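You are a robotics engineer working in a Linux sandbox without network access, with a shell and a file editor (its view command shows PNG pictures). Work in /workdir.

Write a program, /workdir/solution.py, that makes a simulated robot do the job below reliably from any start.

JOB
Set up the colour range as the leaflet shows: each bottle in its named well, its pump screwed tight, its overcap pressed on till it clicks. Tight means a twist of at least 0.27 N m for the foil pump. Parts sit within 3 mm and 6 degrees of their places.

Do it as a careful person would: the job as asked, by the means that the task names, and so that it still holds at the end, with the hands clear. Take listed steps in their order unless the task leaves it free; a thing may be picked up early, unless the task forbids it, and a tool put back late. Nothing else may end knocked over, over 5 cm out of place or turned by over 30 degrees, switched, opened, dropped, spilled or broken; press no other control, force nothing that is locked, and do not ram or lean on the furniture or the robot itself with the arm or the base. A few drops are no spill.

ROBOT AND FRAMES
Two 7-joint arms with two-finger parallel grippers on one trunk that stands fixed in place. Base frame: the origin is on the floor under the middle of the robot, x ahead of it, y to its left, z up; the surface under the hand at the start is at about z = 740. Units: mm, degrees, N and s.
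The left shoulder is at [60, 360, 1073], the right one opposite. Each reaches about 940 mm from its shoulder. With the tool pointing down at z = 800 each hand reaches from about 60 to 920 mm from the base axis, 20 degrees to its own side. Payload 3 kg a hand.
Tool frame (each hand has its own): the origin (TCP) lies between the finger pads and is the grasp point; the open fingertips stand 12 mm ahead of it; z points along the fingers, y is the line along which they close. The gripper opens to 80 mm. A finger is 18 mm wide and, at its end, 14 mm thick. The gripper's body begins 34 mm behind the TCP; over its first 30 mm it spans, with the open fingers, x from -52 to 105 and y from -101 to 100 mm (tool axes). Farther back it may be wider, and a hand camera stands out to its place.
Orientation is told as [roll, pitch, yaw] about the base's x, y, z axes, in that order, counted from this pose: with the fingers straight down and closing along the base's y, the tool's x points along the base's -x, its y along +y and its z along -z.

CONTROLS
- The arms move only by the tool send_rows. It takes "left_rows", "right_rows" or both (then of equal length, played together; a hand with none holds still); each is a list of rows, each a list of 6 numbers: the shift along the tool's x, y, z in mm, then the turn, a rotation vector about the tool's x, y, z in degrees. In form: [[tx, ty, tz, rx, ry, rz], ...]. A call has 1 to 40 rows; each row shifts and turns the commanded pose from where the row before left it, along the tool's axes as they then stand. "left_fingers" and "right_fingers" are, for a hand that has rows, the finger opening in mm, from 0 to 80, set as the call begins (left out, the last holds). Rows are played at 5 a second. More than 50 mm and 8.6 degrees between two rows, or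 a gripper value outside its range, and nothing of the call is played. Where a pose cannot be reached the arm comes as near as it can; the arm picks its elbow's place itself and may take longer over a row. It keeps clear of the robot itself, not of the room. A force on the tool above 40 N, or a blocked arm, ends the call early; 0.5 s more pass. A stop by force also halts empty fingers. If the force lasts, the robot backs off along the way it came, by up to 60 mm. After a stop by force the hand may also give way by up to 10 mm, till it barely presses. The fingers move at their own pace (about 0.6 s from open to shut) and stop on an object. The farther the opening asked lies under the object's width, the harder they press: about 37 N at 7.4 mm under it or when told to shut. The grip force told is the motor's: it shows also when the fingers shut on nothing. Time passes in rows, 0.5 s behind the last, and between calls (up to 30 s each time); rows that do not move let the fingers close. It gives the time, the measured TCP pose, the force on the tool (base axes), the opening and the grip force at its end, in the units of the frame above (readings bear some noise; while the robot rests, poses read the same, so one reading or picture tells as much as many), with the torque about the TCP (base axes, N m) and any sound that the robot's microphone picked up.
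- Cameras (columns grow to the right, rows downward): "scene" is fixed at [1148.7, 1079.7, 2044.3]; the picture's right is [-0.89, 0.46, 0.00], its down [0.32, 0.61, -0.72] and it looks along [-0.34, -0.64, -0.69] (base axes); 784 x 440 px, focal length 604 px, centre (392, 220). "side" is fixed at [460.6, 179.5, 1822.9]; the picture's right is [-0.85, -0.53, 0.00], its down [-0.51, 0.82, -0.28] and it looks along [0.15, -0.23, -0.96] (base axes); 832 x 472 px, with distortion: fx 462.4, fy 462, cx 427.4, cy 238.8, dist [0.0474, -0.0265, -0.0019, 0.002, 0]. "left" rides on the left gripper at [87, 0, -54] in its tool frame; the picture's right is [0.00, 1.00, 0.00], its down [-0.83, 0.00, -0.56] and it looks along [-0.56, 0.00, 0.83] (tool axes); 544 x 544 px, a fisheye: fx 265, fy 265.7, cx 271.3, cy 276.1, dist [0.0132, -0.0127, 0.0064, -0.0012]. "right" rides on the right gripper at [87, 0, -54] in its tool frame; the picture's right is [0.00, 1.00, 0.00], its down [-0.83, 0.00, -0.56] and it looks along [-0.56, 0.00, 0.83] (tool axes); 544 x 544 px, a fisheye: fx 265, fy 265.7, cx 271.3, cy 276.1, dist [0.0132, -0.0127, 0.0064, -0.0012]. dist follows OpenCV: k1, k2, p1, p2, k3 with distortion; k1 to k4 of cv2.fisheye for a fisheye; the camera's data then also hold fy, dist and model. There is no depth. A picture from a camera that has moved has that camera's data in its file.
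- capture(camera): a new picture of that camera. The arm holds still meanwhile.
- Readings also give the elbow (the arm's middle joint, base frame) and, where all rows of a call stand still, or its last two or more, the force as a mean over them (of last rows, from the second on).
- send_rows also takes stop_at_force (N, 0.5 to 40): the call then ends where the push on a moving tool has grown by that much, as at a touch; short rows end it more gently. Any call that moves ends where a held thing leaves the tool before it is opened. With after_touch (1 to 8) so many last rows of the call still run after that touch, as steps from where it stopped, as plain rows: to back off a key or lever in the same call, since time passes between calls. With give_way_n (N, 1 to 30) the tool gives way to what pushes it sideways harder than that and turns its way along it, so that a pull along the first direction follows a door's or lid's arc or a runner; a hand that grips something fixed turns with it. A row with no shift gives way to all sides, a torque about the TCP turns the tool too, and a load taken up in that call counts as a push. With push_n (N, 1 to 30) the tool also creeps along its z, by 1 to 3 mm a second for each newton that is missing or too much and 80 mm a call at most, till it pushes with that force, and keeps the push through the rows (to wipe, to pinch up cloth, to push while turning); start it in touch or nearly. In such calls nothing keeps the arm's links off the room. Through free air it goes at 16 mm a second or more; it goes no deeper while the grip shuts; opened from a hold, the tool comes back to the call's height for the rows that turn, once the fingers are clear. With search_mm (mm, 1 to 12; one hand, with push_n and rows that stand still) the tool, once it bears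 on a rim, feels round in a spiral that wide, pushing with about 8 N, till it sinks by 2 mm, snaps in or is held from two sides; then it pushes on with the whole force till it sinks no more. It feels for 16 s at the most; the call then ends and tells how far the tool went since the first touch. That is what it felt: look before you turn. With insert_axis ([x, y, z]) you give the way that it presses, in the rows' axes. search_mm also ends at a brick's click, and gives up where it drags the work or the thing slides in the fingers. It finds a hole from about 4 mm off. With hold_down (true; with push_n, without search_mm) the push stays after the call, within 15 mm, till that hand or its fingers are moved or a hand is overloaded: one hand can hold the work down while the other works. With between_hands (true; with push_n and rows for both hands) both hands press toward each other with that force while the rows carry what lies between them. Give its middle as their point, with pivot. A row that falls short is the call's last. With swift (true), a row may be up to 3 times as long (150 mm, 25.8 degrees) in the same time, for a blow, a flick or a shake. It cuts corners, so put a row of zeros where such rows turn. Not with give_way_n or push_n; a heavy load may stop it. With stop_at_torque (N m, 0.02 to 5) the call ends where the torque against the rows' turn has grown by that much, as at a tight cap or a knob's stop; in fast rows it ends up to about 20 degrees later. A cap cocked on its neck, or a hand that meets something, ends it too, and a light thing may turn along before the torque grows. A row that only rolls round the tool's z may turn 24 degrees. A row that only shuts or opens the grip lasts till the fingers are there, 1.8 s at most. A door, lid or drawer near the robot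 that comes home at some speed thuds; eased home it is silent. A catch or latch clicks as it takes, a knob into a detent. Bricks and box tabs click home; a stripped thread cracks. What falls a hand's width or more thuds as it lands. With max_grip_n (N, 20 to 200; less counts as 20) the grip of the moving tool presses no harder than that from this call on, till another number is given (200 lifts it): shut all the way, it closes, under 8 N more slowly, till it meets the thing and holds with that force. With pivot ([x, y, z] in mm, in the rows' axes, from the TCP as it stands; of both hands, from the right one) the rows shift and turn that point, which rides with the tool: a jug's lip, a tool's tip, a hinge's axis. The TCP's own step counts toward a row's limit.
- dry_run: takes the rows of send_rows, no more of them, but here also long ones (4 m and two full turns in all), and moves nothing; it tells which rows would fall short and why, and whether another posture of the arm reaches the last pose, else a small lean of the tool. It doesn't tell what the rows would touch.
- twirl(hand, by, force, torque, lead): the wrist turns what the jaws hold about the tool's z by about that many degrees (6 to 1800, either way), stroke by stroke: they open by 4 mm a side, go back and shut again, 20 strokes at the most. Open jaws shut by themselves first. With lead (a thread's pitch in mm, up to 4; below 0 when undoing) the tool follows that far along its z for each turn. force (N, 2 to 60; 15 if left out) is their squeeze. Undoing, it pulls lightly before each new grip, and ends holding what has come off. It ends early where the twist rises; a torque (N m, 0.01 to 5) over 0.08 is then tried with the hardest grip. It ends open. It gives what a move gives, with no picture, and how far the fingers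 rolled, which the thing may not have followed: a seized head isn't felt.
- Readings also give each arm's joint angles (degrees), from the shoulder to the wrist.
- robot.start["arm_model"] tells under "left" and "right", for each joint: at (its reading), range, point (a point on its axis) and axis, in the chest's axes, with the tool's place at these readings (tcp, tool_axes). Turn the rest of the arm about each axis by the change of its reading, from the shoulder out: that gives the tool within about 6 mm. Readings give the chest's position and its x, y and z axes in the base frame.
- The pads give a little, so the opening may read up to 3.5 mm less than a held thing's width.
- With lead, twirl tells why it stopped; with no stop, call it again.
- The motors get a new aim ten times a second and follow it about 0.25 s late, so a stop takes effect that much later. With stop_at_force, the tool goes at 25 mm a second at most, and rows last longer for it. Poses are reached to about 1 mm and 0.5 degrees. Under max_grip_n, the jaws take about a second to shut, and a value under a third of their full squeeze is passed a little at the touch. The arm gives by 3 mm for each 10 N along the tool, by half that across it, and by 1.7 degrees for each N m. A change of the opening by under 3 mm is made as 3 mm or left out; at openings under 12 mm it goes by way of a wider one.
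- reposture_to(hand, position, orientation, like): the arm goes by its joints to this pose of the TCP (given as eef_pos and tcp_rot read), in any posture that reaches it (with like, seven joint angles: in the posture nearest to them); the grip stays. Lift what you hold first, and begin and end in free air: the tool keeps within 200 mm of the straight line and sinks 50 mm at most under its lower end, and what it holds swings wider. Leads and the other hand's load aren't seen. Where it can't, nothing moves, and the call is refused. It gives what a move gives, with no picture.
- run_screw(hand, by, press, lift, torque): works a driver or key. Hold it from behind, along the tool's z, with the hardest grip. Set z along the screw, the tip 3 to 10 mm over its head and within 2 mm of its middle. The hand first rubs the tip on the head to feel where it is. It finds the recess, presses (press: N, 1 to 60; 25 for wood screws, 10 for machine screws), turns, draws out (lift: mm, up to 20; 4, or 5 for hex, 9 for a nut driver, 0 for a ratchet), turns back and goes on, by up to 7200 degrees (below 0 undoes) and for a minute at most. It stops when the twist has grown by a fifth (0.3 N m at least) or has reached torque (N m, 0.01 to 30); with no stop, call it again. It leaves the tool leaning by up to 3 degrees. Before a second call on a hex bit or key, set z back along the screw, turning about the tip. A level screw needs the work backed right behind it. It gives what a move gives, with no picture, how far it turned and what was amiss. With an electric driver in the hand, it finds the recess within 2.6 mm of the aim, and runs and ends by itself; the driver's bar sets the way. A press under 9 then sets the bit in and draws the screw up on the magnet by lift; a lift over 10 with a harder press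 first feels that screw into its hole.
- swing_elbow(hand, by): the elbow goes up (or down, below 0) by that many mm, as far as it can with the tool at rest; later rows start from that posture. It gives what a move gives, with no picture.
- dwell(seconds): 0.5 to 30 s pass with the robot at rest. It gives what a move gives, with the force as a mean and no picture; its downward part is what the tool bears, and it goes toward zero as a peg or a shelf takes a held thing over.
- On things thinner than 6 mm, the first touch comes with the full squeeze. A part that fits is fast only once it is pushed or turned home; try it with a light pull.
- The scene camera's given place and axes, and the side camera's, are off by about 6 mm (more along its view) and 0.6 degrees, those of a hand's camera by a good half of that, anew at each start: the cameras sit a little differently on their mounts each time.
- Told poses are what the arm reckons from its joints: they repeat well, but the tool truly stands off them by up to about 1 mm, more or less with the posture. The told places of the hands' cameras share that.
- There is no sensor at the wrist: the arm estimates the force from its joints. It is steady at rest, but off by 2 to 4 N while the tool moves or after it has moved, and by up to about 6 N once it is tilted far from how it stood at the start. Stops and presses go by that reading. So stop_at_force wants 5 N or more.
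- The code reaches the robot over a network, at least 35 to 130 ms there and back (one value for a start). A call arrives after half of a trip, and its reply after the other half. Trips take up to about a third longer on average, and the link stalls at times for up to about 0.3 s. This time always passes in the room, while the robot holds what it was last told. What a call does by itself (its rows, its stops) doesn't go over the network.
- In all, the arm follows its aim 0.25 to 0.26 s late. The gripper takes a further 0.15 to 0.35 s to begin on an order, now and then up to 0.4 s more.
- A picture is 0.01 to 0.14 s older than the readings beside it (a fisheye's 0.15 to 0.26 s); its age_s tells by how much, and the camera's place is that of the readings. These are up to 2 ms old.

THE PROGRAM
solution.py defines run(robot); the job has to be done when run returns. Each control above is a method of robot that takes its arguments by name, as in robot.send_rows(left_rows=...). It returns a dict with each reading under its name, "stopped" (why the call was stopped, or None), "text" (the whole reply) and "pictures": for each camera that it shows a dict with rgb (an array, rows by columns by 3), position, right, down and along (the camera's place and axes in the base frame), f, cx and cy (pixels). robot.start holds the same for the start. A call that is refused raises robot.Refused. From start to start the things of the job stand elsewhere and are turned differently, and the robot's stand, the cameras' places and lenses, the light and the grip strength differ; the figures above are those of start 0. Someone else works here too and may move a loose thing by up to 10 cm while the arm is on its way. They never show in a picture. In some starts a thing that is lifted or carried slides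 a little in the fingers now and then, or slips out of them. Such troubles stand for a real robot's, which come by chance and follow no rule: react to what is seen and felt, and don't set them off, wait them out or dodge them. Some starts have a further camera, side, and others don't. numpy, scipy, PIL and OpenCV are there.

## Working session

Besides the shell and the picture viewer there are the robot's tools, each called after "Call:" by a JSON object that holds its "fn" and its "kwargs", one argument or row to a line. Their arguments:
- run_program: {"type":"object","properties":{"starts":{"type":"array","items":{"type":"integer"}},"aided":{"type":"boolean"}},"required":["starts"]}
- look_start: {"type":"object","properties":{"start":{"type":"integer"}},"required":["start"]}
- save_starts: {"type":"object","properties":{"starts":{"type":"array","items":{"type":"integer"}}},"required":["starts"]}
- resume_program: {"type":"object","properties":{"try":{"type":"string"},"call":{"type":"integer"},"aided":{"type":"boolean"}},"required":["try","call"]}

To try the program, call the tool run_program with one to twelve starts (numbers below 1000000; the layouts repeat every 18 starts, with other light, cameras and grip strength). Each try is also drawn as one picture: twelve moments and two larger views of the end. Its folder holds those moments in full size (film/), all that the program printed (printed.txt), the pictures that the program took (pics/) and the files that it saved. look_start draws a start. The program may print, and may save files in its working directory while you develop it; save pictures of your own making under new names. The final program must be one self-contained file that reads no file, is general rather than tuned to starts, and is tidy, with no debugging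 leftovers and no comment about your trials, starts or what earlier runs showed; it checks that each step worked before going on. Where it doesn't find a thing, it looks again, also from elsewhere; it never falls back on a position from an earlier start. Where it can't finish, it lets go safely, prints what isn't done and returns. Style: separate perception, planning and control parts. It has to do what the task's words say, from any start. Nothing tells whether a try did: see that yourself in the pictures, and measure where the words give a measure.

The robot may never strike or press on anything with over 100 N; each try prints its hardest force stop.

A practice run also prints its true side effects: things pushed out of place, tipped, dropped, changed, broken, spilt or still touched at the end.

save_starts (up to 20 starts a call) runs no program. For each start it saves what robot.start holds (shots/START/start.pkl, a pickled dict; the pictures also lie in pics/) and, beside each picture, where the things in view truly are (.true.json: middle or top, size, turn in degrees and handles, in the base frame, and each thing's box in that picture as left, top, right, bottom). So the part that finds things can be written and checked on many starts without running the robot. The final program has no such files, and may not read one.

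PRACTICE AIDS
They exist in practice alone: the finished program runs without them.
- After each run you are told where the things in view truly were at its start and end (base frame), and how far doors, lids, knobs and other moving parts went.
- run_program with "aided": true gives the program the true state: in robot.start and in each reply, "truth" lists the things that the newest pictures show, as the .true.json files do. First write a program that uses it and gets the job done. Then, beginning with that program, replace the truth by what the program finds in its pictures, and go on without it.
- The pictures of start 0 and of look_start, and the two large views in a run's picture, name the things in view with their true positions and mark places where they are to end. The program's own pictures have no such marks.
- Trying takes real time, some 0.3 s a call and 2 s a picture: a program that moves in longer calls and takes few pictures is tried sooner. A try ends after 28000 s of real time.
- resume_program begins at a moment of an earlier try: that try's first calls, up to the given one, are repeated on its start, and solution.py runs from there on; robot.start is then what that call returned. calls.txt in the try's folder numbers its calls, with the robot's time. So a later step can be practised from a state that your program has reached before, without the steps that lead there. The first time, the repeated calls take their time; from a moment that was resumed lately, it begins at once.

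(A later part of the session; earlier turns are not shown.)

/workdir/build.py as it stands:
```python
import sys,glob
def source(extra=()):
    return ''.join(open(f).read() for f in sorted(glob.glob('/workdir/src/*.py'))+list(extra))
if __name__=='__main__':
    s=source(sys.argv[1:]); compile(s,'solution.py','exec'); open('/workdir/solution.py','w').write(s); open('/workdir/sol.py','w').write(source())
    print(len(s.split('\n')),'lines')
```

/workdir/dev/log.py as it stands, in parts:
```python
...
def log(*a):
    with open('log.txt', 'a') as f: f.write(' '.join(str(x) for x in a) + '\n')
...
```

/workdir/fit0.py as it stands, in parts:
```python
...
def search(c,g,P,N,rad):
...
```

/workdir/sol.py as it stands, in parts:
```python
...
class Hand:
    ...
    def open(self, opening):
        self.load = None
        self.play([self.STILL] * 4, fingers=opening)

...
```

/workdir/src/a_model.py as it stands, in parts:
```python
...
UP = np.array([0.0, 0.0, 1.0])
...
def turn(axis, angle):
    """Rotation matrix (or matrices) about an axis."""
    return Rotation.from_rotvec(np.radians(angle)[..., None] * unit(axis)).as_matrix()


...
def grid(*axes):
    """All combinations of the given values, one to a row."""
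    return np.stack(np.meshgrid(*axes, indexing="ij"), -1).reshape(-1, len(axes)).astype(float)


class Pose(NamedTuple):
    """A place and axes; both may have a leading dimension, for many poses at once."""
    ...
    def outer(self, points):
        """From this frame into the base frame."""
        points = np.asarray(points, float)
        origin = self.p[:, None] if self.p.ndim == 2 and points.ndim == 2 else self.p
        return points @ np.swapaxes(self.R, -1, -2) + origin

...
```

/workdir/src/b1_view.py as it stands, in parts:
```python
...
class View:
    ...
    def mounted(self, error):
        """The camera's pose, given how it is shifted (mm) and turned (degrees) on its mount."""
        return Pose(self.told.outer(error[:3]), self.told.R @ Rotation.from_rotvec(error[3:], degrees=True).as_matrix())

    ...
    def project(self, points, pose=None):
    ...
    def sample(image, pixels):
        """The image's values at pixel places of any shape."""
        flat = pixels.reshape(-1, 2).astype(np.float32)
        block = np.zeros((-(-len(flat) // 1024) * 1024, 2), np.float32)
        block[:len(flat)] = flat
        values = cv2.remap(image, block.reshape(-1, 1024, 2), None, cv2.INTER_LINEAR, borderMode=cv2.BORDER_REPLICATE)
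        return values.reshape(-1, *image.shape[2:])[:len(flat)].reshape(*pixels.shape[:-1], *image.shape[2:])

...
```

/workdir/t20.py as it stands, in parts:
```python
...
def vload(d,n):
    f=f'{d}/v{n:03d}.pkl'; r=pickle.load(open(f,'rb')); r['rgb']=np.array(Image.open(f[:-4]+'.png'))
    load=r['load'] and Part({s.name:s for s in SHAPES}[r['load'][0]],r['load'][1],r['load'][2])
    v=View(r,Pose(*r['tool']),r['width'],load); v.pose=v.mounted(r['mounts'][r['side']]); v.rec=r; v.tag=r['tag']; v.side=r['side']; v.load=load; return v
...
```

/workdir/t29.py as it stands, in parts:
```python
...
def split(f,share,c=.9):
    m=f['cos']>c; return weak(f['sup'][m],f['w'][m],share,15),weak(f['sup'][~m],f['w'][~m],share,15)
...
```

```bash
cd /workdir; cat src/b1_view.py src/b3_leaflet.py; sed -n 1,30p t20.py
```

```text
# ======================================================================================
# Perception: pictures, the station, the cameras' mounts, and the parts
# ======================================================================================

class View:
    """A picture with its camera. Of a hand's camera, it also knows what the hand itself hides."""

    def __init__(self, picture, tool=None, opening=80.0, load=None):
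        self.rgb = np.ascontiguousarray(picture["rgb"])
        axes = np.array([picture["right"], picture["down"], picture["along"]], float).T
        self.told = Pose(np.array(picture["position"], float), Rotation.from_matrix(axes).as_matrix())
        self.pose = self.told
        self.tool, self.opening = tool, opening
        self.loads = [] if load is None else [load.carried_by(tool)]
        self.focal = np.array([picture["f"], picture.get("fy", picture["f"])])
        self.centre = np.array([picture["cx"], picture["cy"]])
        self.fisheye = picture.get("model") == "fisheye"
        self.distortion = np.array(picture.get("dist", np.zeros(5)), float)
        self.valid = self._unhidden(opening)
        self._edges = {}

    def mounted(self, error):
        """The camera's pose, given how it is shifted (mm) and turned (degrees) on its mount."""
        return Pose(self.told.outer(error[:3]), self.told.R @ Rotation.from_rotvec(error[3:], degrees=True).as_matrix())

    def from_tool(self):
        """The same view, told in the tool's frame, with nothing held in the way."""
        view = copy.copy(self)
        view.pose, view.loads = Pose(self.tool.inner(self.pose.p), self.tool.R.T @ self.pose.R), []
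        return view

    def project(self, points, pose=None):
        local = (self.pose if pose is None else pose).inner(points)
        x, y, z, k = local[..., 0], local[..., 1], local[..., 2], self.distortion
        if self.fisheye:
            off_axis = np.hypot(x, y) + 1e-9
            angle = np.arctan2(off_axis, z)
            square = np.minimum(angle * angle, 2.5)
            scale = angle * (1 + square * (k[0] + square * (k[1] + square * (k[2] + square * k[3])))) / off_axis
        else:
            z = np.maximum(z, 1.0)
            square = np.minimum((x * x + y * y) / (z * z), 1.5)
            scale = (1 + square * (k[0] + square * k[1])) / z
        return np.stack([x * scale, y * scale], -1) * self.focal + self.centre

    def _unhidden(self, opening):
        valid = np.full(self.rgb.shape[:2], 1, np.uint8)
        if self.fisheye:
            rim = ndimage.binary_opening(self.rgb.max(2) < 6, iterations=2, border_value=1)
            rows, columns = np.indices(valid.shape)
            valid[rim & (np.hypot(columns - self.centre[0], rows - self.centre[1]) > 270)] = 0
            valid = cv2.erode(valid, np.ones((9, 9), np.uint8))
        if self.tool is not None:
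            for block in finger_blocks(opening):
                corners = self.project(self.tool.outer(grid(*block)))
                cv2.fillConvexPoly(valid, cv2.convexHull(corners.astype(np.int32)), 0)
            palm = self.project(self.tool.outer(grid([20], np.linspace(-200, 200, 41), [-33])))
            cv2.fillPoly(valid, [np.vstack([palm, [[900, 900], [-400, 900]]]).astype(np.int32)], 0)
            valid = cv2.erode(valid, np.ones((11, 11), np.uint8))
        valid[[0, -1]] = 0
        valid[:, [0, -1]] = 0
        return valid

    def sees(self, pixels):
        cells = np.rint(pixels).astype(np.intp)
        height, width = self.valid.shape
        return self.valid[np.clip(cells[..., 1], 0, height - 1), np.clip(cells[..., 0], 0, width - 1)] > 0

    @staticmethod
    def sample(image, pixels):
        """The image's values at pixel places of any shape."""
        flat = pixels.reshape(-1, 2).astype(np.float32)
        block = np.zeros((-(-len(flat) // 1024) * 1024, 2), np.float32)
        block[:len(flat)] = flat
        values = cv2.remap(image, block.reshape(-1, 1024, 2), None, cv2.INTER_LINEAR, borderMode=cv2.BORDER_REPLICATE)
        return values.reshape(-1, *image.shape[2:])[:len(flat)].reshape(*pixels.shape[:-1], *image.shape[2:])

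    def grey(self, blur=0.7):
        return cv2.GaussianBlur(self.rgb.astype(np.float32).mean(2), (0, 0), blur)

    def edges(self, blur):
        """Each pixel's edge as a vector at twice its normal's angle; its length is up to 1, faint or strong."""
        if blur not in self._edges:
            smooth = cv2.GaussianBlur(np.sqrt(self.rgb.astype(np.float32) + 12), (0, 0), blur)
            dx, dy = cv2.Scharr(smooth, -1, 1, 0), cv2.Scharr(smooth, -1, 0, 1)
            doubled = np.stack([(dx * dx - dy * dy).sum(2), (2 * dx * dy).sum(2)], -1)
            strength = np.sqrt(np.linalg.norm(doubled, axis=-1)) + 1e-6
            grain = np.quantile(strength[self.valid > 0], 0.3)
            nearby = cv2.GaussianBlur(cv2.dilate(strength, np.ones((5, 5), np.uint8)), (0, 0), 1.0)
            self._edges[blur] = doubled / (strength * (np.maximum(nearby, strength) + 4 * grain))[..., None]
        return self._edges[blur]

    def support(self, points, tangents, blur):
        """How well the picture shows an edge along each tangent (-1 to 1), and which points it can see."""
        pixels = self.project(points)
        along = self.project(points + tangents) - pixels
        edge = self.sample(self.edges(blur), pixels)
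        x, y = along[..., 0], along[..., 1]
        return (edge[..., 0] * (y * y - x * x) - edge[..., 1] * 2 * x * y) / (x * x + y * y + 1e-9), self.sees(pixels)


def plinth_pattern(yaw, cell):
    """The plinth's top as seen from above: bright, with dark wells, on a dark mat."""
    x, y = np.meshgrid(np.arange(-140, 141, cell), np.arange(-196, 197, cell), indexing="ij")
    local = np.stack([x, y, np.zeros_like(x)], -1) @ turn(UP, yaw)
    in_well = (np.linalg.norm(local[..., None, :] - WELLS, axis=-1) < WELL_RADIUS).any(-1)
    return (PLINTH.holds(local) & ~in_well).astype(np.float32), PLINTH.holds(local, 14).astype(np.float32)


def locate_station(views):
    """The rough pose of the station, or None: where the views best match the plinth's pattern."""
    cell = 4.0
    xs, ys = np.arange(150, 1200, cell), np.arange(-800, 800, cell)
    plane = grid(xs, ys, [PLINTH_HEIGHT]).reshape(len(xs), len(ys), 3)
    flats = []
    for view in views:
        pixels = view.project(plane)
        flats.append(np.log(view.sample(view.grey(), pixels) + 20))
    best, station = 0.0, None
    for yaw in np.arange(-27.0, 28.0, 3.0):
        pattern, mask = plinth_pattern(yaw, cell)
        matches = [cv2.matchTemplate(flat, pattern, cv2.TM_CCOEFF_NORMED, mask=mask) for flat in flats]
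        matches = [ndimage.maximum_filter(np.where(np.abs(m) <= 1, m, 0), 3).clip(0) for m in matches]
        score = ndimage.gaussian_filter(sum(match ** 3 for match in matches), 1.0)
        row, column = np.unravel_index(score.argmax(), score.shape)
        if score[row, column] > best:
            best = score[row, column]
            station = Pose(plane[row + pattern.shape[0] // 2, column + pattern.shape[1] // 2], turn(UP, yaw))
    return station if best > 0.3 else None


class Edges(NamedTuple):
    """Points on edges between bright and dark: the edge's direction at each, and the way to its dark side."""
    points: np.ndarray
    along: np.ndarray
    darker: np.ndarray

    def carried_by(self, pose):
        return Edges(pose.outer(self.points), self.along @ pose.R.T, self.darker @ pose.R.T)


def straight_edges(corners, spacing, dark):
    """The edges from corner to corner, which turn dark toward the given point."""
    pieces = []
    for a, b in itertools.pairwise(corners):
        points = a + np.linspace(0.1, 0.9, int(np.linalg.norm(b - a) / spacing))[:, None] * (b - a)
        pieces.append((points, np.tile(unit(b - a), (len(points), 1)), unit(dark - points)))
    return Edges(*map(np.vstack, zip(*pieces)))


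def plinth_edges():
    """The rim of the plinth's top and those of its wells, in the station's frame."""
    rim = straight_edges([*PLINTH.corners, PLINTH.corners[0]], 12, np.zeros(3))
    circle = heading(np.arange(0, 360, 15))
    wells = [(well + WELL_RADIUS * circle, np.cross(circle, UP), -circle) for well in WELLS]
    return Edges(*map(np.vstack, zip(rim._replace(darker=-rim.darker), *wells)))


def pad_edges(opening):
    """The outlines of both black finger pads, in the tool's frame."""
    pads = [(PAD_OUTLINE + [0, opening / 2, 0]) * [1, sign, 1] for sign in (1, -1)]
    return Edges(*map(np.vstack, zip(*(straight_edges(pad, 0.6, pad[:-1].mean(0) * [1, 0.9, 1]) for pad in pads))))


def find_steps(view, pose, edges, reach):
    """Near each point of the edges, the place in the picture where it turns dark most sharply; its normal; if it does."""
    pixels = view.project(edges.points, pose)
    along = unit(view.project(edges.points + 0.5 * edges.along, pose) - pixels)
    normal = along[:, ::-1] * [1, -1]
    normal *= np.sign(dot(view.project(edges.points + 0.5 * edges.darker, pose) - pixels, normal))[:, None]
    offsets = np.arange(-reach - 1, reach + 1.01, 0.5)
    profile = view.sample(view.grey(), pixels[:, None] + normal[:, None] * offsets[:, None])
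    fall = profile[:, :-2] - profile[:, 2:]
    peak, each = fall[:, 1:-1].argmax(1) + 1, np.arange(len(pixels))
    before, at, after = fall[each, peak - 1], fall[each, peak], fall[each, peak + 1]
    fine = np.clip(0.5 * (before - after) / np.minimum(before - 2 * at + after, -1e-6), -1, 1)
    return pixels + normal * (offsets[peak + 1] + 0.5 * fine)[:, None], normal, at > 4


def calibrate(station, views):
    """Fits the station's pose and each hand camera's mount to the plinth and the finger pads in {side: views}.

    Returns the station, the mounts' errors, and each view's misfit in pixels.
    """
    plinth = plinth_edges()
    shots = [(slice(4 + 6 * i, 10 + 6 * i), view, pad_edges(view.opening).carried_by(view.tool))
             for i, side in enumerate(views) for view in views[side]]
    x = np.r_[station.p, bearing(station.R[:, 0]), np.zeros(6 * len(views))]
    spread = np.tile([4, 4, 6, 0.3, 0.3, 0.3], len(views))

    def misfits(x):
        rims = Pose(x[:3], turn(UP, x[3])).outer(plinth.points)
        return [dot(view.project(np.vstack([rims, pads.points]), view.mounted(x[mount])) - found, normal)[used]
                for (mount, view, pads), (found, normal, used) in zip(shots, steps)]

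    for stage, reach in enumerate((14, 10, 6, 3, 3, 2, 2)):
        rims, steps = plinth.carried_by(Pose(x[:3], turn(UP, x[3]))), []
        for mount, view, pads in shots:
            far, near = (find_steps(view, view.mounted(x[mount]), *both) for both in ((rims, reach), (pads, 3 * reach)))
            found, normal, used = map(np.concatenate, zip(far, near))
            steps.append((found, normal, used & np.r_[view.sees(far[0]), np.full(len(pads.points), stage > 2)]))
        # The views tell the height only weakly: where they agree with the table's known height, it is kept.
        free = np.ones(len(x))
        if reach <= 2 and abs(x[2] - PLINTH_HEIGHT) < 4:
            x[2], free[2] = PLINTH_HEIGHT, 0
        x = x + free * least_squares(
            lambda step: np.concatenate(misfits(x + free * step) + [(x + step)[4:] / spread]), 0 * x,
            loss="soft_l1" if stage < 4 else "cauchy", f_scale=0.5).x
    mounts = {side: x[4 + 6 * i:10 + 6 * i] for i, side in enumerate(views)}
    return Pose(x[:3], turn(UP, x[3])), mounts, [np.median(np.abs(m)) if len(m) > 30 else np.inf for m in misfits(x)]


def locate_leaflet(station, views):
    """The pose of the middle of the leaflet's lower edge (x points away behind it), or None."""
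    rise = np.array([math.sin(math.radians(LEAFLET_LEAN)), 0, math.cos(math.radians(LEAFLET_LEAN))])
    sideways = np.array([0.0, 1.0, 0.0])
    width, height = np.linspace(-0.46, 0.46, 9) * LEAFLET_WIDTH, np.linspace(0.05, 0.95, 8) * LEAFLET_HEIGHT
    points = np.vstack([np.outer(width, sideways) + up * rise for up in (0, LEAFLET_HEIGHT)] +
                       [np.outer(height, rise) + side * LEAFLET_WIDTH / 2 * sideways for side in (1, -1)])
    tangents = np.vstack([np.tile(sideways, (2 * len(width), 1)), np.tile(rise, (2 * len(height), 1))])

    def poses(x):
        return Pose(station.outer(np.c_[x[:, :2], np.full(len(x), TABLE.top + LEAFLET_LEDGE)]), station.R @ turn(UP, x[:, 2]))

    def score(x):
        at = poses(x)
        edge, along = at.outer(points), tangents @ np.swapaxes(at.R, 1, 2)
        supports = [view.support(edge, along, SOFT) for view in views]
        return sum((s.clip(0) * seen).sum(1) for s, seen in supports) / (sum(seen.sum(1) for _, seen in supports) + 40)

    coarse = grid(np.arange(100, 300, 5), np.arange(-200, 200, 6), np.arange(-24, 25, 2))
    scores = np.concatenate([score(block) for block in np.array_split(coarse, 12)])
    best, quality = max((climb(score, x, [5, 5, 2], 3) for x in coarse[np.argsort(-scores)[:12]]), key=lambda fit: fit[1])
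    return poses(best[None]).at(0) if quality > 0.35 else None
from data import *
import sys
def vload(d,n):
    f=f'{d}/v{n:03d}.pkl'; r=pickle.load(open(f,'rb')); r['rgb']=np.array(Image.open(f[:-4]+'.png'))
    load=r['load'] and Part({s.name:s for s in SHAPES}[r['load'][0]],r['load'][1],r['load'][2])
    v=View(r,Pose(*r['tool']),r['width'],load); v.pose=v.mounted(r['mounts'][r['side']]); v.rec=r; v.tag=r['tag']; v.side=r['side']; v.load=load; return v
def believed(v): return [Part({s.name:s for s in SHAPES}[n],f,a,c) for n,f,a,c in v.rec['parts']]
if __name__=='__main__':
    d='runs/030_start46'; ims=[]
    for n,shape,half in ((104,CAP,30),(105,CAP,30),(37,BOTTLE,80),(38,BOTTLE,80)):
        v=vload(d,n); t=nearest(v,shape); print(v.rec['mounts'][v.side]); ims.append(overlay(v,t,half,400,3 if half<50 else 6))
    v=vload(d,106); t=v.loads[0]; ims.append(overlay(v,t,30)); 
    v=vload(d,107); t=nearest(v,PUMP); ims.append(overlay(v,t,45)); 
    ims.append(cv2.resize(vload(d,105).rgb,(400,400))); ims.append(cv2.resize(vload(d,38).rgb,(400,400)))
    sheet(ims,4)
```

```bash
cd /workdir; python build.py; cat > t43.py <<'E'
from t20 import *
import glob,re
rows=[]
for s in range(100,118):
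    d=glob.glob(f'runs/03[34]_start{s}')[0]
    late=vload(d,25); st=Pose(*late.rec['station'])
    vs=[vload(d,n) for n in (8,13)]
    for v in vs: v.pose=v.mounted(late.rec['mounts'][v.side])
    g=grid(np.linspace(-18,-52,36),np.linspace(168,-168,400),[0]).reshape(36,400,3)
    strip=vs[0].sample(vs[0].rgb,vs[0].project(st.outer(g.reshape(-1,3)).reshape(g.shape)))
    m=re.search(r'leaflet \(\[([^]]*)\], ([-\d.]+)',open(d+'/log.txt').read())
    L=Pose(st.outer([float(x) for x in m.group(1).split(',')]),turn(UP,float(m.group(2))))
    u=grid(np.linspace(230,90,130),np.linspace(210,-210,400)); P=u[:,:1]*[.5,0,.866]+u[:,1:]*[0,1,0]
    leaf=vs[1].sample(vs[1].rgb,vs[1].project(L.outer(P)).reshape(130,400,2))
    rows.append(np.vstack([leaf,strip,np.zeros((4,400,3),np.uint8)]))
Image.fromarray(np.vstack([np.hstack(rows[i:i+3]) for i in range(0,18,3)])).save('v/a.png')
E
python t43.py
```

```text
2416 lines
```

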